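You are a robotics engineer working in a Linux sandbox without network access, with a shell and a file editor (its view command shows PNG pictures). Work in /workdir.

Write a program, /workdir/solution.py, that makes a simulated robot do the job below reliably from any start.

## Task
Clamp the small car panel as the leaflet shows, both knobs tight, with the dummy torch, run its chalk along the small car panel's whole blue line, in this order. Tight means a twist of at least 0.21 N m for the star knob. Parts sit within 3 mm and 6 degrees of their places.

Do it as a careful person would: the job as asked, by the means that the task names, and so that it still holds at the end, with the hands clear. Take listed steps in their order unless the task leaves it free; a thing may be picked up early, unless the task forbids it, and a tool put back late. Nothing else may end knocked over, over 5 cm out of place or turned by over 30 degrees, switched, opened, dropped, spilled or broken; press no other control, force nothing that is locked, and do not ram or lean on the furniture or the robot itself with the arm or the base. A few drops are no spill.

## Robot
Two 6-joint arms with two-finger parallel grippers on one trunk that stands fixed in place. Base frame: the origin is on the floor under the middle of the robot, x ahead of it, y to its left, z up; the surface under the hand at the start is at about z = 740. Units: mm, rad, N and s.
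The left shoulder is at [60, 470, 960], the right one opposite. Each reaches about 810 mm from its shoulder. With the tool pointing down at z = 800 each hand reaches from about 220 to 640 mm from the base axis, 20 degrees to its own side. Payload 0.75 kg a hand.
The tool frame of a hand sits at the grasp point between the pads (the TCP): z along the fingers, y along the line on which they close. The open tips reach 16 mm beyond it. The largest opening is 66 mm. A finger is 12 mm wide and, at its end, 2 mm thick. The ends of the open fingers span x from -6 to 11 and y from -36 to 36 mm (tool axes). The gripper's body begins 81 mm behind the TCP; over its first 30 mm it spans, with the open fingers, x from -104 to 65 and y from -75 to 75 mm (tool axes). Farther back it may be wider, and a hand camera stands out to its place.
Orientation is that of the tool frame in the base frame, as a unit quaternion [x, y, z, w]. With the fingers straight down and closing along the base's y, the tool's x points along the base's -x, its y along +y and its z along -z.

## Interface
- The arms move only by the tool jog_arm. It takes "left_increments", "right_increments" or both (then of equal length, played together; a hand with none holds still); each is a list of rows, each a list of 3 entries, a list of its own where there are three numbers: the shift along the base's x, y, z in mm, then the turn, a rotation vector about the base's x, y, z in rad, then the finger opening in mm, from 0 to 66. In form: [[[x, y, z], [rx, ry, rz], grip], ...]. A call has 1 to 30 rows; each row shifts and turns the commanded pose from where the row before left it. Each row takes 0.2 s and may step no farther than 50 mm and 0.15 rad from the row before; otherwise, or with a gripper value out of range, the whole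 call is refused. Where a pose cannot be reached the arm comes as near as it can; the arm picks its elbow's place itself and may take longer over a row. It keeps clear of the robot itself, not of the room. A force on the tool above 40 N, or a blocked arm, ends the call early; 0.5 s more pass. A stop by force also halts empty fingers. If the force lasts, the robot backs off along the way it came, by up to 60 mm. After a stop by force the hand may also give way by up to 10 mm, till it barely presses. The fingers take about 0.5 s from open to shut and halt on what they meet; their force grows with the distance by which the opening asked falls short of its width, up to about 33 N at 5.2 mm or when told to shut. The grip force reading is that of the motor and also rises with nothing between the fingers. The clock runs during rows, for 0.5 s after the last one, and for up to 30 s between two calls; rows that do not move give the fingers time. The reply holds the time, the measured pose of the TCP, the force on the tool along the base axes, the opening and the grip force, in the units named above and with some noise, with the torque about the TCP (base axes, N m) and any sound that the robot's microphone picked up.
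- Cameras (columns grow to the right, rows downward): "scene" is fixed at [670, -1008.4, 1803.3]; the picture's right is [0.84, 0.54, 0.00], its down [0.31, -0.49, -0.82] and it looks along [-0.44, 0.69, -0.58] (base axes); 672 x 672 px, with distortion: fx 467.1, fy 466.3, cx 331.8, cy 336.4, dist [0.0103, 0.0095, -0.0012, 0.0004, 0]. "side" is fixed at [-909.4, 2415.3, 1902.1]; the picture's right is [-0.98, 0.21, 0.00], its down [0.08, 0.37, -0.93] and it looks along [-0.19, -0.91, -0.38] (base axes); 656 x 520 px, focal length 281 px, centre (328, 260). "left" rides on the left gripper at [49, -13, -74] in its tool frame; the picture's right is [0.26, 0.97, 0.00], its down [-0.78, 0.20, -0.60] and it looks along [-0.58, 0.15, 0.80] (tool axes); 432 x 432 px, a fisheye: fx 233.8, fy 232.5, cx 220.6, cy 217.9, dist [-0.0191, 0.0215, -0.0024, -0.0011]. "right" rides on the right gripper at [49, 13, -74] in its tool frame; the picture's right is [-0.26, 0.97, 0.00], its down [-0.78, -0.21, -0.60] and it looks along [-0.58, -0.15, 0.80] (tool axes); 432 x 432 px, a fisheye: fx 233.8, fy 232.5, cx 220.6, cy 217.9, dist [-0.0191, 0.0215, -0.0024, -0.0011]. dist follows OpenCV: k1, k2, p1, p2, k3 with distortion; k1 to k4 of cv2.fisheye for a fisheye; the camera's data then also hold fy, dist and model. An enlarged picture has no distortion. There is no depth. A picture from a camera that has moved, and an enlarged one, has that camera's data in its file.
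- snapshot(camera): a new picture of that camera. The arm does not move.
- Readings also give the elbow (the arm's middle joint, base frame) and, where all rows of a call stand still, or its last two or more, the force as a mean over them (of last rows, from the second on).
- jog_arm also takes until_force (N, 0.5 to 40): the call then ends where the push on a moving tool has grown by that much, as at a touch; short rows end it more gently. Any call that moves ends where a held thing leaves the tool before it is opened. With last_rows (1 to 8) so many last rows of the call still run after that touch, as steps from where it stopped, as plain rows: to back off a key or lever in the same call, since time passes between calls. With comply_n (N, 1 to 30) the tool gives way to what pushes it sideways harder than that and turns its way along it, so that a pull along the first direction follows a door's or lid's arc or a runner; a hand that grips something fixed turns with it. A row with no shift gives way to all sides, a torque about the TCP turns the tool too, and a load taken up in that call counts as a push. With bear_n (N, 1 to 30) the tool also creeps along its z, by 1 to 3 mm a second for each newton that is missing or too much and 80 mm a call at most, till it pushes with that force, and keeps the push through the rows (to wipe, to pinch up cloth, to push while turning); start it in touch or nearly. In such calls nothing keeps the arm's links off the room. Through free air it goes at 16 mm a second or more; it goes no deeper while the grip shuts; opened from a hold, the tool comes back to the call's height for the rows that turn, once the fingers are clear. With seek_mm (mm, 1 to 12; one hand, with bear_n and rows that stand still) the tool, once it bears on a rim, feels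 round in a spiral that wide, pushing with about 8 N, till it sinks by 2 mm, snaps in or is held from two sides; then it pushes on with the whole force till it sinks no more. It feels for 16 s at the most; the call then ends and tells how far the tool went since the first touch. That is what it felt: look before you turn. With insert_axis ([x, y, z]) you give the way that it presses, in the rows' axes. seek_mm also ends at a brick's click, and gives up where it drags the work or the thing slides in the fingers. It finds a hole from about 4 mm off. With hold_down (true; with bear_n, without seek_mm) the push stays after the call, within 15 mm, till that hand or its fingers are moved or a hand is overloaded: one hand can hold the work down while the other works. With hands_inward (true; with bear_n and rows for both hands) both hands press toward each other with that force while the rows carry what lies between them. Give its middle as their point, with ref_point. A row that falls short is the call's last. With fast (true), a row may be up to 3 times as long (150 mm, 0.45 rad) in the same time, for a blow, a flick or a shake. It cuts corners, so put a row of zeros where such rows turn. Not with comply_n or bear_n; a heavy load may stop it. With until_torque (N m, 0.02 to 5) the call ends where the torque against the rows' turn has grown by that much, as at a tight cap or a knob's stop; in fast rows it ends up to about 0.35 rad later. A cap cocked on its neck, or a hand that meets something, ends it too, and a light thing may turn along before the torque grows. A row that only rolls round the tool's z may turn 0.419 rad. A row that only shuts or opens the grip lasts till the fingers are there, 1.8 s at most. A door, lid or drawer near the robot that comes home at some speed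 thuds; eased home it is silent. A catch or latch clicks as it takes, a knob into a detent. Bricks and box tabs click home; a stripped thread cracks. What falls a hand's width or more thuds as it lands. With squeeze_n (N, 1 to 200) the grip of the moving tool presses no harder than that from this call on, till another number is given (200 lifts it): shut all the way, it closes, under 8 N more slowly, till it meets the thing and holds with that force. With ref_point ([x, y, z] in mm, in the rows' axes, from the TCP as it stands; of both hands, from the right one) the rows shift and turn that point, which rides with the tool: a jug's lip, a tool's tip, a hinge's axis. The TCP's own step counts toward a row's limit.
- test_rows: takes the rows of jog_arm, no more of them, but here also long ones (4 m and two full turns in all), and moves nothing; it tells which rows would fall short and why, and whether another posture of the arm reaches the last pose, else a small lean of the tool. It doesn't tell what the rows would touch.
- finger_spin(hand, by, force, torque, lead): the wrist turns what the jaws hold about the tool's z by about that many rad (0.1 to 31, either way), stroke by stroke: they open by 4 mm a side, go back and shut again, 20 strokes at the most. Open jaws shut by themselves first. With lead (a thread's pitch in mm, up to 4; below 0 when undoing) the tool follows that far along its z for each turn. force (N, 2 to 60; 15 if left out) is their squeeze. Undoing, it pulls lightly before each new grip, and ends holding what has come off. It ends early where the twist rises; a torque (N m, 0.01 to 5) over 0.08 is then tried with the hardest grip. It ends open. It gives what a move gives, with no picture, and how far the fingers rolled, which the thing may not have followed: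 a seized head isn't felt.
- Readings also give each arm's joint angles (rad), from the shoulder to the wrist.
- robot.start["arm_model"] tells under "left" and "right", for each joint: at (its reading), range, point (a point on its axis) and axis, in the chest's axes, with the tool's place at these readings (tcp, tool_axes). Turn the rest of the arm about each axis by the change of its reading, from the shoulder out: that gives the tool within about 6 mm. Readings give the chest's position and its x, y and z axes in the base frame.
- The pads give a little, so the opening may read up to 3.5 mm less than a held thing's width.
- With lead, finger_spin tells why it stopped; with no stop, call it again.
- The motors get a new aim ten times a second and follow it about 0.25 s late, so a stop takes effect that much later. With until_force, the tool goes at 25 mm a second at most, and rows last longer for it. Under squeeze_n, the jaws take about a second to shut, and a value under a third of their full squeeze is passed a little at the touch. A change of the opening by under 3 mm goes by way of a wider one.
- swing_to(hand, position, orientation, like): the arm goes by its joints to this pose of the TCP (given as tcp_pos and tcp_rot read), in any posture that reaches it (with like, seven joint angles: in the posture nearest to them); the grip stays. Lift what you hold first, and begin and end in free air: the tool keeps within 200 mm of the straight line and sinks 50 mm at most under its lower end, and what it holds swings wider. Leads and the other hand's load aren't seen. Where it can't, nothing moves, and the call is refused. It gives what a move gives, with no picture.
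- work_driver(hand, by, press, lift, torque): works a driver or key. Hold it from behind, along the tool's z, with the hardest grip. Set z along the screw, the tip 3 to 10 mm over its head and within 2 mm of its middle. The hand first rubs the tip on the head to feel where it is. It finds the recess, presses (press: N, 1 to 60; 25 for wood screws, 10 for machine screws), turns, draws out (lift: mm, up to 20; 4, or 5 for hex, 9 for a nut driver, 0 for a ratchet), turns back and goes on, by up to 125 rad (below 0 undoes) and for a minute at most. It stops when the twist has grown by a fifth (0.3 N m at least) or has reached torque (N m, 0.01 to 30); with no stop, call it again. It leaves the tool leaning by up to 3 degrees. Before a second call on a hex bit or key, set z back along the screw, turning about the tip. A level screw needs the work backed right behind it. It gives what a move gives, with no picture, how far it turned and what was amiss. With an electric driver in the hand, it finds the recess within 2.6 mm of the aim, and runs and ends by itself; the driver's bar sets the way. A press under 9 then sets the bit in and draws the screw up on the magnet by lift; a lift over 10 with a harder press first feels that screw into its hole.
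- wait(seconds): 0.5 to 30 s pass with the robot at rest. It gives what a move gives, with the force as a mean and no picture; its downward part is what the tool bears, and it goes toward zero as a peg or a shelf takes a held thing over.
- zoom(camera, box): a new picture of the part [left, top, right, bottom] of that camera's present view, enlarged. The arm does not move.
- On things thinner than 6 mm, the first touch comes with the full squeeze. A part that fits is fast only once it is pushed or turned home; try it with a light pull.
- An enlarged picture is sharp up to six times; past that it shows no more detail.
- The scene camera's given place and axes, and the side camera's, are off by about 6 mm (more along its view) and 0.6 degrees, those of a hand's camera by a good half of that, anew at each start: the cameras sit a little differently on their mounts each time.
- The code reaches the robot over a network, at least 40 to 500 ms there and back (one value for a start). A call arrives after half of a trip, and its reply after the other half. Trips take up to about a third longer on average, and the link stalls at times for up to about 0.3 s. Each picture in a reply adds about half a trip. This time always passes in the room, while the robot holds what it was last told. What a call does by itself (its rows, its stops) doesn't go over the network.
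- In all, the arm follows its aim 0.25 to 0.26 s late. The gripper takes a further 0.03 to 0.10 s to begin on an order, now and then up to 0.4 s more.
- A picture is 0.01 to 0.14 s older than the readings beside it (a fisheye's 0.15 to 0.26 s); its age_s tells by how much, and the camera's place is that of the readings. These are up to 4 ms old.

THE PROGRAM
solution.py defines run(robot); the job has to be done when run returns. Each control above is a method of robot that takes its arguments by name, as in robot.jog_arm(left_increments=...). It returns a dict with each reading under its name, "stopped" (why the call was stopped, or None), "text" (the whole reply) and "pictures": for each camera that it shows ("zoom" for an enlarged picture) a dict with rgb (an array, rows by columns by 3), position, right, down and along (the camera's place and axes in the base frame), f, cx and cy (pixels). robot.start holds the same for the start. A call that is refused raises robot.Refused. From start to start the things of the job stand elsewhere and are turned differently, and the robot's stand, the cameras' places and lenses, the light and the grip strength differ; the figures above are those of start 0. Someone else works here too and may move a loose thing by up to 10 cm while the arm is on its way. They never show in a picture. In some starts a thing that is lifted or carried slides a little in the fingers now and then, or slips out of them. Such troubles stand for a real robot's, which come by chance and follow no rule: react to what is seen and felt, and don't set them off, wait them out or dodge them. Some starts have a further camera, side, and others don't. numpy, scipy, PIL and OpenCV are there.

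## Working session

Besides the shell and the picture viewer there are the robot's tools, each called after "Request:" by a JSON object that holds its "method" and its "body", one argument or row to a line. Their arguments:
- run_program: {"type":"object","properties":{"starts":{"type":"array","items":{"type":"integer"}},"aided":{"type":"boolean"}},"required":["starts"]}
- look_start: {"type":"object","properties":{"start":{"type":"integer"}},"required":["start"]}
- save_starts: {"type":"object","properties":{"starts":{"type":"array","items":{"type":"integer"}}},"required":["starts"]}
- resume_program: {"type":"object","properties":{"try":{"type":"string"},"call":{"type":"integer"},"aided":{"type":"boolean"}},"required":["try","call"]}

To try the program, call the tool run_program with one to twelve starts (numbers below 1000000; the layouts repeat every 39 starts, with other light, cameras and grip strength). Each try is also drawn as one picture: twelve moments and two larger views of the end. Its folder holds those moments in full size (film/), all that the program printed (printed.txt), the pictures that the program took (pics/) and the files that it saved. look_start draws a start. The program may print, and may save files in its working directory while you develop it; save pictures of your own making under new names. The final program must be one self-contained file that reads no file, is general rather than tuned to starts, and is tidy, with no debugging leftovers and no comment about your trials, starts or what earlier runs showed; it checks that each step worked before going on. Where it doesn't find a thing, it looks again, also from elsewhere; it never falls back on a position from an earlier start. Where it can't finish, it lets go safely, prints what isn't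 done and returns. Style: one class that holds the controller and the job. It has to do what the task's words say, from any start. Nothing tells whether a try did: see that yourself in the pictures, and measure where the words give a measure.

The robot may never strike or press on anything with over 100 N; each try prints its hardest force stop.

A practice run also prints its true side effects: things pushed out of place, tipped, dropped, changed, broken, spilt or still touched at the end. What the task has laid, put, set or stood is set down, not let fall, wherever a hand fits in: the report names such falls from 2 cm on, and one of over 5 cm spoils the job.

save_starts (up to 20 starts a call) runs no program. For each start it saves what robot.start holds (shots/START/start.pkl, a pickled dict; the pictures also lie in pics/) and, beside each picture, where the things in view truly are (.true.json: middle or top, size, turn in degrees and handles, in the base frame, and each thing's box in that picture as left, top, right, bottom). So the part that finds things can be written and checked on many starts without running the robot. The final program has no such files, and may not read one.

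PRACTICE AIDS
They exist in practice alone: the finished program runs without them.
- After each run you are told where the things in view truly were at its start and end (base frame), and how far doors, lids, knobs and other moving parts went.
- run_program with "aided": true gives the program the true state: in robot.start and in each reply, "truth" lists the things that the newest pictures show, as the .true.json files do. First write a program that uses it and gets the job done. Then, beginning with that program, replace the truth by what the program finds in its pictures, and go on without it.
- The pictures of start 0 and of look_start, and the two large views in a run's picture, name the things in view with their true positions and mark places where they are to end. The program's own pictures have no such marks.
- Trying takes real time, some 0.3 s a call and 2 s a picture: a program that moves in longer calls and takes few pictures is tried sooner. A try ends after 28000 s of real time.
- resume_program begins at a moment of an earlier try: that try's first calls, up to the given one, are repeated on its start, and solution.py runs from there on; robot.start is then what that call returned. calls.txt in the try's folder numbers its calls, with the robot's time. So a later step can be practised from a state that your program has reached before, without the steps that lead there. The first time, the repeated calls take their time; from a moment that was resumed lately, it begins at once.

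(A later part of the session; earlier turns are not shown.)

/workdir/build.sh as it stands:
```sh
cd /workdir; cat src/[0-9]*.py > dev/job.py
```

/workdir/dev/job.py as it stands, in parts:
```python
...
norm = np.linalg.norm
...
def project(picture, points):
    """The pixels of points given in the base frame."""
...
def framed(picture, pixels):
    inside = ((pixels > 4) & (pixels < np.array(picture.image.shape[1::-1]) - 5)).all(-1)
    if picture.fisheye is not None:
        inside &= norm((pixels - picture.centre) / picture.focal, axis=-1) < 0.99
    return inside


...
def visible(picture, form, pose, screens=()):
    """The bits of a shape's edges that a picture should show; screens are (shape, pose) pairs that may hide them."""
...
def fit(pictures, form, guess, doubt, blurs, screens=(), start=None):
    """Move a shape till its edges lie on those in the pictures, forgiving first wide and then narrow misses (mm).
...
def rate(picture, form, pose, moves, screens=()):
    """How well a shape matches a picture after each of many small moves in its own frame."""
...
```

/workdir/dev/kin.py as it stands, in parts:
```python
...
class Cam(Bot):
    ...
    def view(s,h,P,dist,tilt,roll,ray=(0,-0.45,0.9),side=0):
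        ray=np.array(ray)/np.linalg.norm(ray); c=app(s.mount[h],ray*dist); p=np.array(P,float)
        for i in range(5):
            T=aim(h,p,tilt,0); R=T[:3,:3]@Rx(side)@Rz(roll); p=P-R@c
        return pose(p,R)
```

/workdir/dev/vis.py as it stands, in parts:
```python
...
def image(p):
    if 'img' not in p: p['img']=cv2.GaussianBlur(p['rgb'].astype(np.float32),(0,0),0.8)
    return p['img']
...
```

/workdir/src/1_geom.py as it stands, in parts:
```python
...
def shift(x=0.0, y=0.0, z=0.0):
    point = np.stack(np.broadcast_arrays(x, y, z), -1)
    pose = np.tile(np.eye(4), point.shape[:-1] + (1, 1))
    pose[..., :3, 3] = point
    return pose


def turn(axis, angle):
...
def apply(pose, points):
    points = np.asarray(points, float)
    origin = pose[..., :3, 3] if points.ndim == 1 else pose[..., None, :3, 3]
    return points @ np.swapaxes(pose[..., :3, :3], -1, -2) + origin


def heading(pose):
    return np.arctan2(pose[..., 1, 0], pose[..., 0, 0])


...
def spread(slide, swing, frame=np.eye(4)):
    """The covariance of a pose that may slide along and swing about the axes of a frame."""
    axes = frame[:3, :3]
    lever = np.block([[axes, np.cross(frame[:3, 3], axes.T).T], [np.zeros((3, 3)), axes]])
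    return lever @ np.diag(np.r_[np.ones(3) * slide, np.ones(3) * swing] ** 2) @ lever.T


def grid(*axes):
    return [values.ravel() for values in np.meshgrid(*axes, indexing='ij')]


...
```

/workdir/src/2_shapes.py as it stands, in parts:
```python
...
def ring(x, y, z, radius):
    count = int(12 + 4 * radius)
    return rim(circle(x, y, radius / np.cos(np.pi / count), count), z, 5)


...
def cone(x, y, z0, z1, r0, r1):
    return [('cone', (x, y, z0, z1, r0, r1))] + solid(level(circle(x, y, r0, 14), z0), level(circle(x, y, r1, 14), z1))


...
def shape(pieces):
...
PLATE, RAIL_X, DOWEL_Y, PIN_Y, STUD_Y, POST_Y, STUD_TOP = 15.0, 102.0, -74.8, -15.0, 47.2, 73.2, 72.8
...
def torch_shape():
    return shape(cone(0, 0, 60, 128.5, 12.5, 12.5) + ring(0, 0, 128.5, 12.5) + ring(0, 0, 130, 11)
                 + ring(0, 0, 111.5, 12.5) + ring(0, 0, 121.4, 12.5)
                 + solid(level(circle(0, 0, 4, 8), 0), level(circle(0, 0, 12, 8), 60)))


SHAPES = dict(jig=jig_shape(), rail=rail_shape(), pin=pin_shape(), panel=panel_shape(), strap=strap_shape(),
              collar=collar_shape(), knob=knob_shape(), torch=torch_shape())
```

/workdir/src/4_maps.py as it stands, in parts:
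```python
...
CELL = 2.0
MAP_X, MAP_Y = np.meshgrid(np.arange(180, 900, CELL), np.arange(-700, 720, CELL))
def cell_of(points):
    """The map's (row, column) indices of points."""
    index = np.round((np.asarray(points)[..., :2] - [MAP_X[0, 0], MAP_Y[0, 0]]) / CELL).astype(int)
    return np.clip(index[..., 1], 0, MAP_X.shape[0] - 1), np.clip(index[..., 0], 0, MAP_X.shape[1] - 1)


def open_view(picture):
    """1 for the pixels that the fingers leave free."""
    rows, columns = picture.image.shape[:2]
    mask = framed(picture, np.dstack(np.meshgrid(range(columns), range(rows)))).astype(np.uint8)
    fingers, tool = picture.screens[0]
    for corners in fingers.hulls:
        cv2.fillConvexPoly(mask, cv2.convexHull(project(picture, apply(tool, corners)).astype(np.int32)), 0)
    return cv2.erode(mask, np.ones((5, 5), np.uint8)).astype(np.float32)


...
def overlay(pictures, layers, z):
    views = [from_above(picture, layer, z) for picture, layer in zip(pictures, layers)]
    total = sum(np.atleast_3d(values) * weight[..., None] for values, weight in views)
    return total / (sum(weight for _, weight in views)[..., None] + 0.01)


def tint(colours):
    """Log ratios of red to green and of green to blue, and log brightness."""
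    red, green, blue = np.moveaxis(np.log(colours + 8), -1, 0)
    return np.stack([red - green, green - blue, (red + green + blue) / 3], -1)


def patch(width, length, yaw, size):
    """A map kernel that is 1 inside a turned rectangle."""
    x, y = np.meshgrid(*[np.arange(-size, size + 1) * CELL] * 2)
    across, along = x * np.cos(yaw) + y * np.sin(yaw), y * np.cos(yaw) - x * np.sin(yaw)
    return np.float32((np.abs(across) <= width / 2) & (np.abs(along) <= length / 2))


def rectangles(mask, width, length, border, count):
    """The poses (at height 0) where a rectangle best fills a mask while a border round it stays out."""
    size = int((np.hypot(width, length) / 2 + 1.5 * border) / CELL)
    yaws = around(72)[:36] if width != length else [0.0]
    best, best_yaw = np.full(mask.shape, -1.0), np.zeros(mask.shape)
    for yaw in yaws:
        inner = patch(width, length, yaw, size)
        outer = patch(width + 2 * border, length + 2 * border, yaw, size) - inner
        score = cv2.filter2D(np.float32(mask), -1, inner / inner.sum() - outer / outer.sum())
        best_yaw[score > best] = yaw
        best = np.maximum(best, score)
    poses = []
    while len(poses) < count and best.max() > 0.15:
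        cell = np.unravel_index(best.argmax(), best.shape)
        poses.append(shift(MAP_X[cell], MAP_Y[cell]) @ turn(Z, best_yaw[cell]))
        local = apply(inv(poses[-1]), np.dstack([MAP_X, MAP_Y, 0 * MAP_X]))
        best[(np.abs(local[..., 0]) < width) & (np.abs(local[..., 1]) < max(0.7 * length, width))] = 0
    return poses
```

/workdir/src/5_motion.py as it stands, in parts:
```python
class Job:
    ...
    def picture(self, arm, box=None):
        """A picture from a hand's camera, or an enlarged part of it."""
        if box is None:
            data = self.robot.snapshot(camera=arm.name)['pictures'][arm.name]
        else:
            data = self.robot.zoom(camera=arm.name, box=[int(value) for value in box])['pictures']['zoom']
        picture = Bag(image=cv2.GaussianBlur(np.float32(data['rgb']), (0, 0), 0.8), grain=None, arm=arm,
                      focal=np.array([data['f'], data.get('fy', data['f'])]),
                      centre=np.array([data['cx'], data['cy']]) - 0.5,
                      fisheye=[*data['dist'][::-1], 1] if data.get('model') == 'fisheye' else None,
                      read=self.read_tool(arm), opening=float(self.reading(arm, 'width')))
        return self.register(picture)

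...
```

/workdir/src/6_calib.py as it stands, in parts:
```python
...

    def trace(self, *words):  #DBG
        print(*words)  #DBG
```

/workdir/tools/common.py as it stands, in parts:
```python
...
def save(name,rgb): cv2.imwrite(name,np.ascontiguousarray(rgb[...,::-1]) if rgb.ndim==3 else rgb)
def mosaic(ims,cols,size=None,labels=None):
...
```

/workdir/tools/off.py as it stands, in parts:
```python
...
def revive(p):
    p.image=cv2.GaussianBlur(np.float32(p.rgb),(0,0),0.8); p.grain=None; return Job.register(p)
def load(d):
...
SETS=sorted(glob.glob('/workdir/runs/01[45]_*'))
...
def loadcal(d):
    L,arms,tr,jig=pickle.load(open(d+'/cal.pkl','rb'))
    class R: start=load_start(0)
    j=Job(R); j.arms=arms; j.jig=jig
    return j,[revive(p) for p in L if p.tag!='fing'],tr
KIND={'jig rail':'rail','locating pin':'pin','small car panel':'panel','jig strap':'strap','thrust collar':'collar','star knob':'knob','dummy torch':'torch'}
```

View /workdir/tmp/a.png

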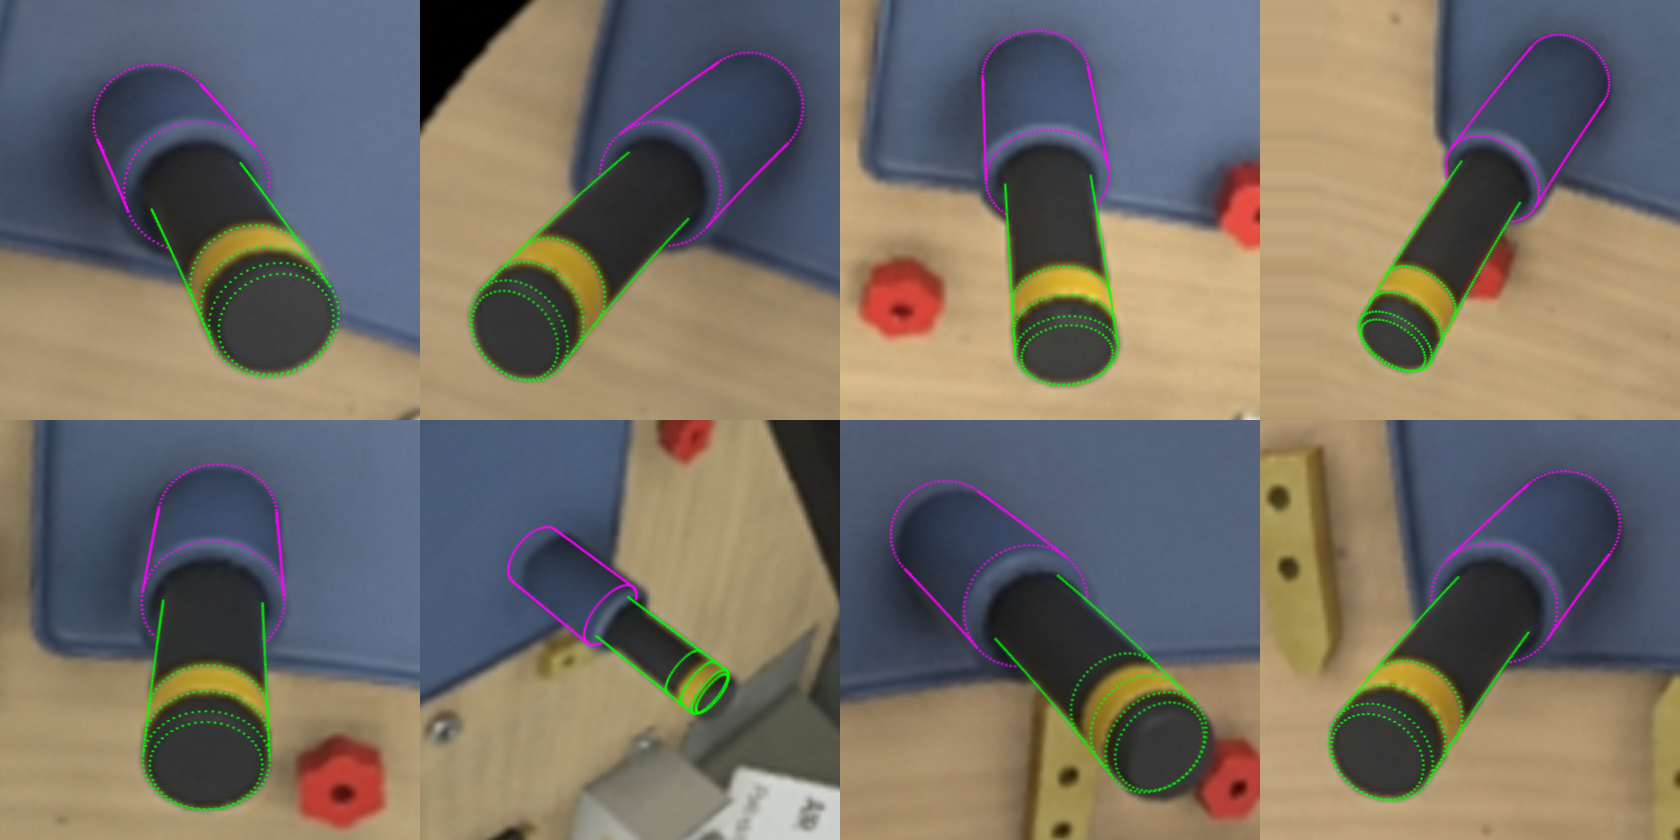

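```bash
cd /workdir && python3 - <<'E'
import re
s=open('src/2_shapes.py').read()
s=s.replace('''SHAPES = dict(jig''','''def holder_shape():
    return shape(cone(0, 0, 0, 60, 18, 18) + ring(0, 0, 0, 18) + ring(0, 0, 60, 18) + ring(0, 0, 60, 14))


SHAPES = dict(jig''').replace("torch=torch_shape())","torch=torch_shape(), holder=holder_shape())")
s=s.rstrip('\n')+'''

# How each part is found: its colour, the size and height of that patch, and the turn after which it looks the same.
PARTS = dict(torch=Bag(count=1, colour='amber', size=(28, 28), height=116, period=0),
             panel=Bag(count=1, colour='grey', size=(248, 90), height=3, period=np.pi),
             rail=Bag(count=2, colour='grey', size=(32, 178), height=13, period=2 * np.pi),
             strap=Bag(count=2, colour='yellow', size=(24, 80), height=8, period=2 * np.pi),
             knob=Bag(count=2, colour='red', size=(32, 32), height=17, period=np.pi / 3),
             pin=Bag(count=2, colour='gold', size=(16, 16), height=17, period=0),
             collar=Bag(count=2, colour='grey', size=(20, 20), height=6, period=0))


'''
open('src/2_shapes.py','w').write(s)
s=open('src/4_maps.py').read()
s=s.replace('''def patch(''','''def coloured(picture, name):
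    """1 for the pixels of a colour. Tints count from that of the jig's plate, in units of the wood's yellowness."""
    if picture.hues is None:
        picture.hues = (tint(picture.image)[..., :2] - picture.arm.cast) / picture.arm.warmth
    red, yellow = picture.hues[..., 0], picture.hues[..., 1]
    return np.float32(dict(wood=(np.abs(yellow - 1.05) < 0.4) & (np.abs(red - 0.52 * yellow) < 0.22),
                           blue=(yellow < -0.4) & (red < -0.2),
                           grey=(np.abs(yellow - 0.15) < 0.5) & (np.abs(red) < 0.35),
                           yellow=(yellow > 0.9) & (yellow - 1.9 * red > 0.55),
                           gold=(yellow > 1.4) & (red > 0.25 * yellow),
                           amber=(yellow > 1.7) & (red < 0.33 * yellow),
                           red=red - 0.52 * yellow > 1.3)[name])


def silhouette(picture, form, pose):
    mask = np.zeros(picture.image.shape[:2], np.uint8)
    for corners in form.hulls:
        pixels = np.clip(project(picture, apply(pose, corners)), -9999, 9999)
        cv2.fillConvexPoly(mask, cv2.convexHull(pixels.round().astype(np.int32)), 1)
    return mask


def contrast(picture, kind, pose, screens):
    """How much more of a part's colour lies within its silhouette than just round it."""
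    free = open_view(picture)
    for screen in screens:
        free *= 1 - silhouette(picture, *screen)
    inner = silhouette(picture, SHAPES[kind], pose)
    pixels = picture.focal[0] / norm(pose[:3, 3] - picture.pose[:3, 3])
    distance = cv2.distanceTransform(1 - inner, cv2.DIST_L2, 3)
    outer = (distance > 1 + pixels) & (distance < 3 + 6 * pixels)
    colour = coloured(picture, PARTS[kind].colour)
    within, without = ((colour * free * zone).sum() / ((free * zone).sum() + 1) for zone in (inner, outer))
    return within - without


def patch(''')
s=s.replace('''    mask = framed(picture, np.dstack(np.meshgrid(range(columns), range(rows)))).astype(np.uint8)
    fingers, tool = picture.screens[0]
    for corners in fingers.hulls:
        cv2.fillConvexPoly(mask, cv2.convexHull(project(picture, apply(tool, corners)).astype(np.int32)), 0)
    return cv2.erode(mask, np.ones((5, 5), np.uint8)).astype(np.float32)''','''    mask = framed(picture, np.dstack(np.meshgrid(range(columns), range(rows)))) > silhouette(picture, *picture.screens[0])
    return cv2.erode(np.float32(mask), np.ones((5, 5)))''')
open('src/4_maps.py','w').write(s)
s=open('src/5_motion.py').read()
s=s.replace("grain=None, arm=arm,","grain=None, hues=None, arm=arm,")
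open('src/5_motion.py','w').write(s)
s=open('src/6_calib.py').read()
s=s.replace('''    def trace(''','''    def learn_colours(self, arm, pictures):
        plate, bench = [], []
        for picture in pictures:
            tints, free = tint(picture.image)[..., :2], open_view(picture) > 0
            plate.append(tints[free & (silhouette(picture, SHAPES['jig'], self.jig) > 0)])
            bench.append(tints[free])
        arm.cast = np.median(np.vstack(plate), 0)
        yellowness = np.vstack(bench)[:, 1] - arm.cast[1]
        arm.warmth = np.median(yellowness[yellowness > 0.14])

    def trace(''')
open('src/6_calib.py','w').write(s)
s=open('tools/off.py').read()
s=s.replace("p.grain=None; return","p.grain=p.hues=None; return")
open('tools/off.py','w').write(s)
E
cat > src/7_find.py <<'E'
    # ------------------------------------------------------------ finding things

    def solids(self, *ignored):
        """The (shape, pose) pairs of the jig and of the known things that no hand holds."""
        skip = [*ignored, *(arm.held for arm in self.arms)]
        return [(SHAPES['jig'], self.jig)] + [(SHAPES[thing.kind], self.pose_of(thing)) for thing in self.things
                                              if not any(thing is other for other in skip)]

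    def pose_of(self, thing):
        return thing.pose if thing.seat is None else self.jig @ thing.seat

    def screens(self, picture, point, *ignored):
        """The solids that may stand between a camera and what lies round a point."""
        line = np.linspace(point, picture.pose[:3, 3], 12)
        return [(form, pose) for form, pose in self.solids(*ignored)
                if norm(line - apply(pose, form.middle), axis=1).min() < form.radius + 90]

    def spot(self, picture, kind, guess, reach, sway, screens):
        """Fit a part that rests within a reach (mm) and a sway (rad) of a guess."""
        form, period = SHAPES[kind], PARTS[kind].period
        step = max(2 * norm(guess[:3, 3] - picture.pose[:3, 3]) / picture.focal[0], reach / 8)
        sway = min(sway, period / 2)
        x, y, yaw = grid(*(np.linspace(-half, half, 2 * int(half / pitch) + 1) * (half >= pitch) for half, pitch in
                           ((reach, step), (reach, step), (sway, 1.5 * step / form.radius))))
        moves = shift(x, y) @ turn(Z, yaw)
        guess = guess @ moves[rate(picture, form, guess, moves, screens).argmax()]
        doubt = spread([3, 3, 1.5], [0.5 / form.radius, 0.5 / form.radius, 0.1 if period else 0.001])
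        return fit([picture], form, guess, doubt, np.geomspace(step, 0.5, 4), screens)

    def examine(self, pictures, kind, place, ignored=None):
        """Fit a part at a proposed place in the pictures that show it best, and judge how likely it is there."""
        middle = apply(place, SHAPES[kind].middle)
        views = []
        for picture in pictures:
            screens = self.screens(picture, middle, ignored)
            ray = picture.pose[:3, 3] - middle
            size = visible(picture, SHAPES[kind], place, screens).weight.sum()
            if size > 10:
                views.append((size * ray[2] / norm(ray) ** 2, picture, screens))
        views = sorted(views, key=lambda view: -view[0])[:3]
        best = Bag(merit=0)
        for yaw in (0, np.pi)[:1 + (PARTS[kind].period > np.pi)] if views else ():
            fits = []
            for _, picture, screens in views:
                guess, reach, sway = (fits[0].pose, 7, 0) if fits else (place @ turn(Z, yaw), 14, 9 / SHAPES[kind].radius)
                fits.append(self.spot(picture, kind, guess, reach, sway, screens))
                fits[-1].contrast = contrast(picture, kind, fits[-1].pose, screens) * (6 if kind == 'torch' else 1)
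            merit = np.average([one.score * np.clip(one.contrast / 0.5, 0, 1) for one in fits],
                               weights=[view[0] for view in views])
            if merit > best.merit:
                best = Bag(kind=kind, pose=fits[0].pose, seat=None, merit=merit, failed=[])
                best.dbg = [(round(f.score, 2), round(f.contrast, 2), int(f.found)) for f in fits]  #DBG
        return best

    def search(self, pictures, kind, ignored=None):
        """The parts of a kind that the pictures show and that are not known yet, the likeliest first."""
        part = PARTS[kind]
        layers = [coloured(picture, part.colour) for picture in pictures]
        mask = overlay(pictures, layers, self.table + 3 + part.height)[..., 0]
        allowed = self.bench & ~self.footprints(self.solids(ignored)[1:], 0)
        found = []
        for place in rectangles(mask, *part.size, 10, part.count + 4, allowed):
            place = shift(z=self.ground[cell_of(place[:2, 3])]) @ place
            found.append(self.examine(pictures, kind, place, ignored))
        kept = []
        self.cands = found  #DBG
        for thing in sorted(found, key=lambda thing: -thing.merit):
            if thing.merit > 0.35 and all(norm(thing.pose[:2, 3] - other.pose[:2, 3]) > 16 for other in kept):
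                kept.append(thing)
        return kept

    @staticmethod
    def footprints(solids, margin):
        mask = np.zeros(MAP_X.shape, np.uint8)
        for form, pose in solids:
            rows, columns = cell_of(apply(pose, form.corners))
            cv2.fillConvexPoly(mask, cv2.convexHull(np.c_[columns, rows]), 1)
        return depth(mask == 0) <= margin

    def map_ground(self, pictures):
        """Map the bench, the trays on it, and the cells where either shows bare."""
        wood, blue = (overlay(pictures, [coloured(picture, name) for picture in pictures], self.table + z)[..., 0]
                      for name, z in (('wood', 0), ('blue', 7)))
        self.bare = wood + blue > 0.3
        self.bench = hull_of(depth(wood > 0.6) > 0)
        self.trays = np.zeros(MAP_X.shape, bool)
        count, labels, stats, _ = cv2.connectedComponentsWithStats(np.uint8((blue > 0.4) & self.bench))
        for label in range(1, count):
            if stats[label, cv2.CC_STAT_AREA] * CELL ** 2 > 15000:
                self.trays |= hull_of(labels == label)
        self.ground = self.table + 5.0 * self.trays + PLATE * self.footprints(self.solids()[:1], 0)

    def map_heights(self):
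        """How high the bench may be built up at each cell: tray rims, and clutter as steep as it is wide."""
        rims = self.trays & (depth(self.trays) < 9)
        clutter = self.bench & ~self.bare & ~self.trays & ~self.footprints(self.solids(), 7)
        self.heights = self.ground + 5.0 * rims + np.clip(4 * (depth(clutter) - CELL), 0, 270)

    def take_stock(self, pictures):
        self.map_ground(pictures)
        for kind, part in PARTS.items():
            missing = part.count - sum(thing.kind == kind for thing in self.things)
            if missing:
                self.things += self.search(pictures, kind)[:missing]
                self.trace('stock', kind, [(c.pose[:2, 3].round(), round(c.merit, 2)) for c in self.cands if c.merit > .1])  #DBG
        self.map_heights()

E
python3 - <<'E'
s=open('/workdir/src/4_maps.py').read()
s=s.replace("def rectangles(mask, width, length, border, count):","def rectangles(mask, width, length, border, count, allowed=True):")
s=s.replace("    poses = []\n    while len(poses) < count and best.max() > 0.15:","    poses, best = [], best * allowed\n    while len(poses) < count and best.max() > 0.06:")
s=s.replace('''def open_view(''','''def depth(mask):
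    """How far each cell lies within a mask."""
    return CELL * cv2.distanceTransform(np.uint8(mask), cv2.DIST_L2, 5)


def hull_of(mask):
    """The convex hull of a mask, without its specks and hairs."""
    mask = cv2.morphologyEx(np.uint8(mask), cv2.MORPH_OPEN, np.ones((3, 3)))
    _, labels, stats, _ = cv2.connectedComponentsWithStats(mask)
    points = cv2.findNonZero(mask * (stats[labels, cv2.CC_STAT_AREA] > 800))
    return cv2.fillConvexPoly(0 * mask, cv2.convexHull(points), 1) > 0


def open_view(''')
open('/workdir/src/4_maps.py','w').write(s)
s=open('/workdir/src/7_find.py').read()
s=s.replace("hull_of(depth(wood > 0.6) > 0)","hull_of(wood > 0.6)")
open('/workdir/src/7_find.py','w').write(s)
E
sh build.sh; cat > tools/t3.py <<'E'
from off import *
ims=[]
for d in SETS:
    j,L,tr=loadcal(d); t0=time.time()
    for arm in j.arms: j.learn_colours(arm,[p for p in L if p.arm is arm and p.tag=='jig'])
    print(d[-2:],[(a.cast,round(float(a.warmth),2)) for a in j.arms])
    def trace(w,kind,_):
        T=[t for t in tr if KIND.get(t['name'])==kind]; out=[]
        for c in j.cands:
            if c.merit>.05:
                e,t=min(((norm(c.pose[:2,3]-t['centre'][:2]),t) for t in T),key=lambda x:x[0])
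                per=PARTS[kind].period; dy=(heading(c.pose)-np.radians(t['yaw'])+per/2)%per-per/2 if per else 0
                out.append(('T%.2f(%.0f,%.0f)'%(c.merit,e,np.degrees(dy)) if e<14 else 'f%.2f'%c.merit)+(str([tuple(map(float,x)) for x in c.dbg]) if (e<14 and c.merit<.5) or (e>=14 and c.merit>.3) else ''))
        print('  ',kind,*out)
    j.trace=trace
    j.take_stock(L); print('   %.1fs'%(time.time()-t0))
    h=np.clip(np.sqrt(j.heights-740)*30,0,255); ims.append(np.uint8(np.dstack([h,h,np.maximum(h,80*j.bench)])[::-1]))
save('tmp/a.png',mosaic(ims,7,(240,473)))
E
python3 tools/t3.py
```

```text
39 [(array([-0.03, -0.02], dtype=float32), 0.25), (array([-0.  ,  0.01], dtype=float32), 0.25)]
   torch T0.74(8,0) f0.26 f0.14 f0.18
   panel T0.88(10,1) f0.29 f0.22 f0.08
   rail T0.67(9,1) T0.80(7,1) f0.26 f0.36[(0.46, 0.7699999809265137, 107.0), (0.43, 0.6700000166893005, 91.0), (0.4, 0.2199999988079071, 84.0)] f0.29
   strap T0.75(5,1) T0.87(2,1) f0.07 f0.21 f0.08 f0.10
   knob T0.82(8,-1) T0.80(7,-0)
   pin f0.33[(0.4, 0.44999998807907104, 10.0), (0.46, 0.009999999776482582, 6.0)] f0.30[(0.47, 0.5199999809265137, 12.0), (0.34, -0.019999999552965164, 7.0), (0.33, 0.2800000011920929, 4.0)] f0.30[(0.4, 0.4099999964237213, 8.0), (0.43, 0.38999998569488525, 7.0), (0.34, -0.029999999329447746, 4.0)] T0.65(7,0) f0.15
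   collar T0.77(5,0) f0.32[(0.36, 0.6100000143051147, 15.0), (0.41, 0.10999999940395355, 7.0), (0.43, 0.09000000357627869, 7.0)] T0.74(7,0) f0.40[(0.41, 0.6000000238418579, 21.0), (0.49, 0.4300000071525574, 18.0), (0.4, 0.23999999463558197, 8.0)] f0.38[(0.4, 0.5699999928474426, 15.0), (0.42, 0.3400000035762787, 13.0), (0.51, 0.4399999976158142, 14.0)] f0.13
   11.7s
45 [(array([-0.04, -0.  ], dtype=float32), 0.26), (array([-0.01, -0.02], dtype=float32), 0.25)]
   torch f0.25 f0.19 T0.70(1,0) f0.16 f0.17
   panel T0.89(1,0) f0.06 f0.32[(0.26, 0.3199999928474426, 38.0), (0.45, 0.47999998927116394, 62.0), (0.43, 0.44999998807907104, 72.0)] f0.28 f0.20
   rail T0.76(2,-0) T0.67(2,-1) f0.40[(0.46, 0.6800000071525574, 94.0), (0.41, 0.47999998927116394, 90.0), (0.33, 0.6299999952316284, 49.0)] f0.27 f0.12 f0.40[(0.43, 0.8299999833106995, 95.0), (0.5, 0.5699999928474426, 90.0), (0.25, 0.7200000286102295, 47.0)]
   strap T0.79(0,0) T0.79(1,1) f0.30 f0.14 f0.16 f0.13
   knob T0.81(1,-0) T0.77(1,0)
   pin f0.34[(0.54, 0.5600000023841858, 13.0), (0.37, 0.029999999329447746, 7.0), (0.44, 0.10000000149011612, 5.0)] f0.33[(0.42, 0.4000000059604645, 10.0), (0.41, 0.4000000059604645, 8.0), (0.41, 0.3700000047683716, 7.0)] T0.65(2,0) f0.08
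   collar T0.84(4,0) T0.68(0,0) f0.41[(0.4, 0.550000011920929, 22.0), (0.46, 0.550000011920929, 19.0), (0.42, 0.1599999964237213, 7.0)] f0.47[(0.48, 0.6100000143051147, 28.0), (0.5, 0.5299999713897705, 21.0), (0.42, 0.49000000953674316, 16.0)] f0.45[(0.53, 0.6700000166893005, 25.0), (0.39, 0.3400000035762787, 16.0), (0.53, 0.550000011920929, 17.0)] f0.16
   10.9s
47 [(array([-0.01,  0.01], dtype=float32), 0.25), (array([-0.  ,  0.01], dtype=float32), 0.25)]
   torch T0.75(6,0) f0.21 f0.26 f0.18 f0.17
   panel T0.78(2,-1) f0.29 f0.27
   rail T0.82(2,-1) T0.68(3,-1) f0.35[(0.42, 0.41999998688697815, 66.0), (0.4, 0.5199999809265137, 49.0), (0.34, 0.41999998688697815, 30.0)] f0.28 f0.39[(0.47, 0.6200000047683716, 110.0), (0.32, 0.7599999904632568, 58.0), (0.37, 0.7200000286102295, 89.0)] f0.32[(0.38, 0.6100000143051147, 94.0), (0.46, 0.7200000286102295, 108.0), (0.41, 0.029999999329447746, 88.0)]
   strap T0.80(5,0) T0.76(5,0) f0.39[(0.41, 0.46000000834465027, 33.0), (0.43, 0.5600000023841858, 19.0), (0.52, 0.4300000071525574, 19.0)] f0.19 f0.20 f0.14
   knob T0.84(4,1) T0.76(6,5)
   pin f0.32[(0.49, 0.5099999904632568, 11.0), (0.42, 0.029999999329447746, 8.0), (0.47, -0.10999999940395355, 6.0)] f0.28 f0.10 T0.72(2,0) f0.19 f0.08
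   collar T0.82(4,0) T0.82(4,0) f0.43[(0.51, 0.5899999737739563, 26.0), (0.32, 0.5799999833106995, 13.0), (0.52, 0.38999998569488525, 18.0)] f0.39[(0.42, 0.6100000143051147, 20.0), (0.51, 0.3499999940395355, 17.0), (0.36, 0.09000000357627869, 7.0)] f0.43[(0.52, 0.5600000023841858, 19.0), (0.47, 0.27000001072883606, 15.0), (0.55, 0.4699999988079071, 15.0)] f0.19
   10.8s
49 [(array([-0.02, -0.01], dtype=float32), 0.25), (array([-0.03, -0.  ], dtype=float32), 0.25)]
   torch f0.30[(0.39, 1.9500000476837158, 43.0), (0.05, -0.029999999329447746, 0.0), (0.43, -0.09000000357627869, 20.0)] f0.31[(0.32, 0.5699999928474426, 29.0), (0.26, 0.49000000953674316, 8.0), (0.34, 0.27000001072883606, 10.0)] f0.19 T0.69(4,0) f0.15
   panel T0.87(2,-0) f0.47[(0.5, 0.5, 77.0), (0.48, 0.5299999713897705, 72.0), (0.45, 0.4699999988079071, 72.0)] f0.22 f0.12
   rail T0.76(2,-0) T0.69(4,-0) f0.44[(0.57, 0.8799999952316284, 134.0), (0.54, 0.7599999904632568, 123.0), (0.36, 0.2800000011920929, 86.0)] f0.29 f0.48[(0.56, 0.9100000262260437, 108.0), (0.41, 0.6800000071525574, 54.0), (0.46, 0.7099999785423279, 98.0)] f0.17
   strap T0.79(6,-0) T0.71(6,-1) f0.08 f0.09 f0.09
   knob T0.81(5,1) T0.80(6,-4)
   pin f0.17 f0.28 f0.25 f0.36[(0.43, 0.4300000071525574, 9.0), (0.43, 0.38999998569488525, 7.0)] T0.70(3,0) f0.18
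   collar T0.82(6,0) T0.77(5,0) f0.40[(0.41, 0.5799999833106995, 19.0), (0.47, 0.46000000834465027, 16.0), (0.43, 0.0, 7.0)] f0.45[(0.43, 0.6600000262260437, 23.0), (0.5, 0.5, 19.0), (0.43, 0.4699999988079071, 14.0)] f0.42[(0.49, 0.6100000143051147, 20.0), (0.45, 0.2199999988079071, 15.0), (0.55, 0.5199999809265137, 16.0)] f0.20
   10.8s
54 [(array([-0.05, -0.07], dtype=float32), 0.25), (array([-0., -0.], dtype=float32), 0.25)]
   torch f0.25 f0.22 f0.12 f0.23
   panel T0.88(8,0) f0.18 f0.25 f0.36[(0.47, 0.46000000834465027, 80.0), (0.47, 0.3700000047683716, 75.0), (0.39, 0.28999999165534973, 26.0)]
   rail T0.80(4,1) T0.84(6,-0) f0.08 f0.42[(0.39, 0.5600000023841858, 63.0), (0.51, 0.7799999713897705, 115.0), (0.35, 0.6299999952316284, 69.0)] f0.44[(0.5, 0.9200000166893005, 100.0), (0.39, 0.5400000214576721, 73.0), (0.42, 0.6100000143051147, 81.0)] f0.32[(0.52, 0.5600000023841858, 108.0), (0.35, 0.33000001311302185, 87.0), (0.21, 0.47999998927116394, 45.0)]
   strap T0.78(9,0) T0.67(8,-0) f0.10 f0.06 f0.13
   knob T0.75(7,1) T0.80(7,0) f0.05
   pin f0.11 T0.71(3,0) T0.65(6,0) f0.19 f0.06
   collar T0.79(4,0) T0.73(4,0) f0.38[(0.4, 0.5600000023841858, 19.0), (0.47, 0.41999998688697815, 16.0), (0.4, 0.1599999964237213, 8.0)] f0.33[(0.35, 0.47999998927116394, 13.0), (0.49, 0.41999998688697815, 14.0), (0.51, -0.30000001192092896, 9.0)] f0.23 f0.10
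   10.6s
56 [(array([-0.02, -0.  ], dtype=float32), 0.25), (array([-0.02, -0.01], dtype=float32), 0.26)]
   torch f0.27 f0.15 T0.73(11,0) f0.21 f0.06
   panel T0.89(8,-1) f0.17 f0.05
   rail T0.85(6,-1) T0.76(7,-0) f0.33[(0.45, 0.3799999952316284, 79.0), (0.41, 0.4699999988079071, 56.0), (0.29, 0.4099999964237213, 24.0)] f0.23 f0.34[(0.44, 0.5299999713897705, 83.0), (0.51, 0.6700000166893005, 108.0), (0.49, 0.029999999329447746, 102.0)] f0.17
   strap T0.89(8,-1) T0.62(7,-1) f0.35[(0.39, 0.4399999976158142, 34.0), (0.42, 0.6899999976158142, 10.0), (0.54, 0.12999999523162842, 19.0)] f0.16 f0.18 f0.16
   knob T0.84(7,-1) T0.81(10,-1) f0.07
   pin f0.29 f0.32[(0.48, 0.5299999713897705, 12.0), (0.31, 0.05999999865889549, 6.0), (0.52, 0.11999999731779099, 6.0)] f0.43[(0.58, 0.4099999964237213, 13.0), (0.53, 0.38999998569488525, 11.0), (0.43, 0.3700000047683716, 9.0)] f0.23 f0.25 f0.19
   collar T0.78(9,0) f0.44[(0.5, 0.6499999761581421, 27.0), (0.26, 0.6000000238418579, 12.0), (0.55, 0.5, 19.0)] f0.41[(0.41, 0.6600000262260437, 21.0), (0.5, 0.49000000953674316, 19.0), (0.42, 0.0, 7.0)] T0.74(11,0) f0.44[(0.48, 0.6399999856948853, 20.0), (0.46, 0.3100000023841858, 17.0), (0.61, 0.5199999809265137, 18.0)] f0.20
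   10.7s
57 [(array([-0.02, -0.01], dtype=float32), 0.25), (array([-0.  ,  0.01], dtype=float32), 0.25)]
   torch f0.31[(0.36, 1.059999942779541, 38.0), (0.34, -0.23999999463558197, 16.0), (0.03, 0.019999999552965164, 0.0)] f0.26 f0.32[(0.32, 0.7799999713897705, 32.0), (0.34, 0.800000011920929, 12.0), (0.42, 0.47999998927116394, 13.0)] f0.28 T0.73(4,0)
   panel T0.86(3,-0) f0.09 f0.40[(0.45, 0.44999998807907104, 78.0), (0.43, 0.41999998688697815, 71.0), (0.46, 0.4699999988079071, 59.0)] f0.34[(0.37, 0.5299999713897705, 49.0), (0.42, 0.36000001430511475, 49.0), (0.36, 0.33000001311302185, 8.0)] f0.16
   rail T0.78(3,-0) T0.69(3,-0) f0.43[(0.5, 0.7799999713897705, 136.0), (0.49, 0.8700000047683716, 110.0), (0.28, 0.6600000262260437, 65.0)] f0.34[(0.37, 0.5299999713897705, 77.0), (0.35, 0.5699999928474426, 66.0), (0.29, 0.5899999737739563, 45.0)] f0.24 f0.06
   strap T0.86(3,-0) T0.80(2,1) f0.31[(0.43, 0.47999998927116394, 10.0), (0.46, 0.23000000417232513, 20.0), (0.23, 0.0, 8.0)] f0.13 f0.09 f0.06
   knob T0.80(3,-1) T0.83(4,1)
   pin T0.75(3,0) f0.32[(0.5, 0.5400000214576721, 12.0), (0.29, 0.03999999910593033, 6.0), (0.43, 0.23999999463558197, 6.0)] f0.11 T0.77(3,0) f0.17 f0.17
   collar f0.34[(0.38, 0.5899999737739563, 16.0), (0.41, 0.14000000059604645, 7.0), (0.42, 0.0, 6.0)] T0.85(3,0) T0.81(4,0) f0.42[(0.4, 0.6299999952316284, 20.0), (0.5, 0.49000000953674316, 19.0), (0.43, 0.23999999463558197, 9.0)] f0.44[(0.4, 0.5699999928474426, 16.0), (0.54, 0.4000000059604645, 17.0), (0.53, 0.5099999904632568, 15.0)] f0.27
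   10.3s/workdir/dev/job.py:498: RuntimeWarning: overflow encountered in multiply
  return CELL * cv2.distanceTransform(np.uint8(mask), cv2.DIST_L2, 5)
```

View /workdir/tmp/a.png

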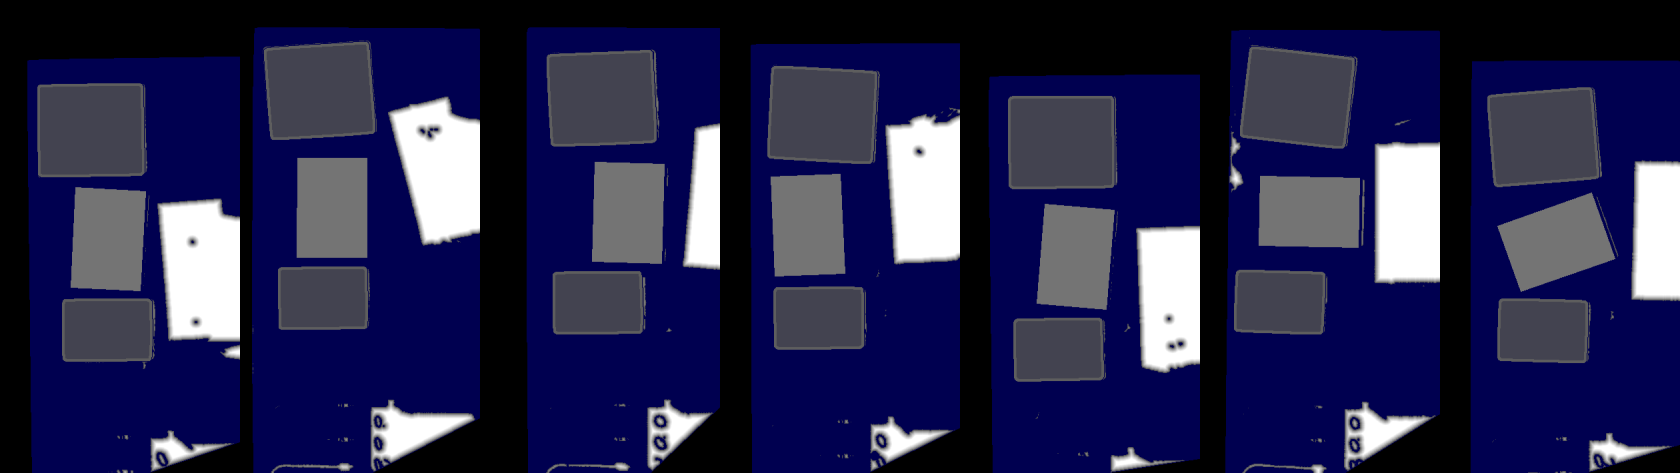

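```bash
cd /workdir && cat > tools/ed.py <<'E'
def sub(path,*pairs):
    path='/workdir/'+path; s=open(path).read()
    for a,b in zip(pairs[::2],pairs[1::2]):
        assert s.count(a)==1,(path,s.count(a),a)
        s=s.replace(a,b)
    open(path,'w').write(s)
E
python3 - <<'E'
import sys; sys.path.insert(0,'tools')
from ed import sub
sub('src/4_maps.py',
'''    return CELL * cv2.distanceTransform(np.uint8(mask), cv2.DIST_L2, 5)''','''    return CELL * np.minimum(cv2.distanceTransform(np.uint8(mask), cv2.DIST_L2, 5), 999)


def grown(mask, margin):
    return depth(mask == 0) <= margin if margin >= 0 else depth(mask) > -margin''',
'''    red, yellow = picture.hues[..., 0], picture.hues[..., 1]
''','''    red, yellow = picture.hues[..., 0], picture.hues[..., 1]
    window = np.ones((int(picture.focal[0] / 8),) * 2)
    warmer = cv2.morphologyEx(cv2.blur(yellow, (3, 3)), cv2.MORPH_TOPHAT, window)
''',
'''gold=(yellow > 1.4) & (red > 0.25 * yellow),''','''gold=(yellow + warmer > 2.1) & (red > 0.25 * yellow),''',
'''amber=(yellow > 1.7) & (red < 0.33 * yellow),''','''amber=(yellow > 1.7) & (red < 0.36 * yellow),''')
sub('src/7_find.py',
'''        allowed = self.bench & ~self.footprints(self.solids(ignored)[1:], 0)
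        found = []
        for place in rectangles(mask, *part.size, 10, part.count + 4, allowed):''','''        allowed = self.bench & ~self.built_up & ~self.footprints(self.solids(ignored)[1:], 2)
        found = []
        for place in rectangles(mask, *part.size, 10, 4 if max(part.size) > 50 else 10, allowed):''',
"return depth(mask == 0) <= margin","return grown(mask, margin)",
"        self.bench = hull_of(wood > 0.6)\n","        self.bench = np.maximum.accumulate(np.maximum.accumulate(hull_of(wood > 0.6)[::-1], 0), 1)[::-1]\n        self.built_up = np.zeros(MAP_X.shape, bool)\n",
'''        self.heights = self.ground + 5.0 * rims + np.clip(4 * (depth(clutter) - CELL), 0, 270)''',
'''        self.built_up = grown(grown(grown(grown(clutter, -2), 12), -40), 30)
        self.heights = (self.ground + 5.0 * rims + np.clip(2 * (depth(clutter) - CELL), 0, 25)
                        + np.minimum(4 * depth(self.built_up), 250))''',
'''if c.merit > .1])  #DBG
        self.map_heights()''','''if c.merit > .1])  #DBG
            self.map_heights()''',
"thing.merit > 0.35","thing.merit > 0.5")
sub('src/2_shapes.py','''torch=Bag(count=1, colour='amber', size=(28, 28), height=116, period=0),
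             panel=Bag(count=1, colour='grey', size=(248, 90), height=3, period=np.pi),''','''panel=Bag(count=1, colour='grey', size=(248, 90), height=3, period=np.pi),
             torch=Bag(count=1, colour='amber', size=(36, 36), height=116, period=0),''')
sub('tools/t3.py',"if c.merit>.05:","if c.merit>.25:","[tuple(map(float,x)) for x in c.dbg]","np.array(c.dbg).ravel()","c.merit>.3)","c.merit>.45)")
E
sh build.sh; python3 tools/t3.py
```

```text
39 [(array([-0.03, -0.02], dtype=float32), 0.25), (array([-0.  ,  0.01], dtype=float32), 0.25)]
   panel T0.88(10,1) f0.31
   torch T0.74(8,0) f0.26
   rail T0.67(9,1) T0.80(7,1) f0.26 f0.36
   strap T0.75(5,1) T0.87(2,1)
   knob T0.82(8,-1) T0.80(7,-0)
   pin f0.26 T0.74(7,0) T0.73(5,0)
   collar T0.77(5,0) f0.32 T0.74(7,0) f0.40 f0.38
   11.6s
45 [(array([-0.04, -0.  ], dtype=float32), 0.26), (array([-0.01, -0.02], dtype=float32), 0.25)]
   panel T0.89(1,0) f0.32 f0.28
   torch T0.70(1,0)
   rail T0.76(2,-0) T0.67(2,-1) f0.40 f0.27
   strap T0.79(0,0) T0.79(1,1) f0.30
   knob T0.81(1,-0) T0.77(1,0)
   pin f0.33 T0.65(2,0) f0.37 T0.56(3,0)
   collar T0.84(4,0) T0.68(0,0) f0.41 f0.47[ 0.48  0.61 28.    0.5   0.53 21.    0.42  0.49 16.  ] f0.45
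   11.1s
47 [(array([-0.01,  0.01], dtype=float32), 0.25), (array([-0.  ,  0.01], dtype=float32), 0.25)]
   panel T0.78(2,-1) f0.29 f0.27
   torch T0.75(6,0)
   rail T0.82(2,-1) T0.68(3,-1) f0.35 f0.28
   strap T0.80(5,0) T0.76(5,0) f0.39
   knob T0.84(4,1) T0.76(6,5)
   pin f0.29 T0.76(5,0) T0.72(2,0)
   collar T0.82(4,0) T0.82(4,0) f0.43 f0.39 f0.43
   10.8s
49 [(array([-0.02, -0.01], dtype=float32), 0.25), (array([-0.03, -0.  ], dtype=float32), 0.25)]
   panel T0.87(2,-0) f0.47[ 0.5   0.5  77.    0.48  0.53 72.    0.45  0.47 72.  ]
   torch f0.29 f0.25 T0.69(4,0) f0.25
   rail T0.76(2,-0) T0.69(4,-0) f0.44 f0.48[  0.56   0.91 108.     0.41   0.68  54.     0.46   0.71  98.  ]
   strap T0.79(6,-0) T0.71(6,-1)
   knob T0.81(5,1) T0.80(6,-4)
   pin T0.71(3,0) T0.71(2,0)
   collar T0.82(6,0) T0.77(5,0) f0.40 f0.45 f0.42
   10.6s
54 [(array([-0.05, -0.07], dtype=float32), 0.25), (array([-0., -0.], dtype=float32), 0.25)]
   panel T0.88(8,0) f0.25
   torch f0.30 T0.64(7,0)
   rail T0.80(4,1) T0.84(6,-0) f0.42
   strap T0.78(9,0) T0.73(8,-0)
   knob T0.75(7,1) T0.80(7,0)
   pin T0.71(3,0) T0.74(6,0)
   collar T0.79(4,0) T0.73(4,0) f0.38 f0.34
   10.7s
56 [(array([-0.02, -0.  ], dtype=float32), 0.25), (array([-0.02, -0.01], dtype=float32), 0.26)]
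   panel T0.89(8,-1)
   torch f0.28 T0.73(10,0)
   rail T0.85(6,-1) T0.76(7,-0) f0.33
   strap T0.89(8,-1) T0.62(7,-1) f0.35
   knob T0.84(7,-1) T0.81(10,-1)
   pin T0.74(6,0) f0.31 f0.44 T0.74(6,0)
   collar T0.78(9,0) f0.44 f0.41 T0.74(11,0) f0.44
   10.7s
57 [(array([-0.02, -0.01], dtype=float32), 0.25), (array([-0.  ,  0.01], dtype=float32), 0.25)]
   panel T0.86(3,-0) f0.34 f0.40
   torch f0.30 f0.26 f0.27 T0.73(3,0)
   rail T0.78(3,-0) T0.69(3,-0) f0.43 f0.34
   strap T0.86(3,-0) T0.80(2,1)
   knob T0.80(3,-1) T0.83(4,1)
   pin T0.75(3,0) f0.29 f0.31 T0.77(3,0)
   collar f0.34 T0.85(3,0) T0.81(4,0) f0.42 f0.44 f0.27
   11.5s
```

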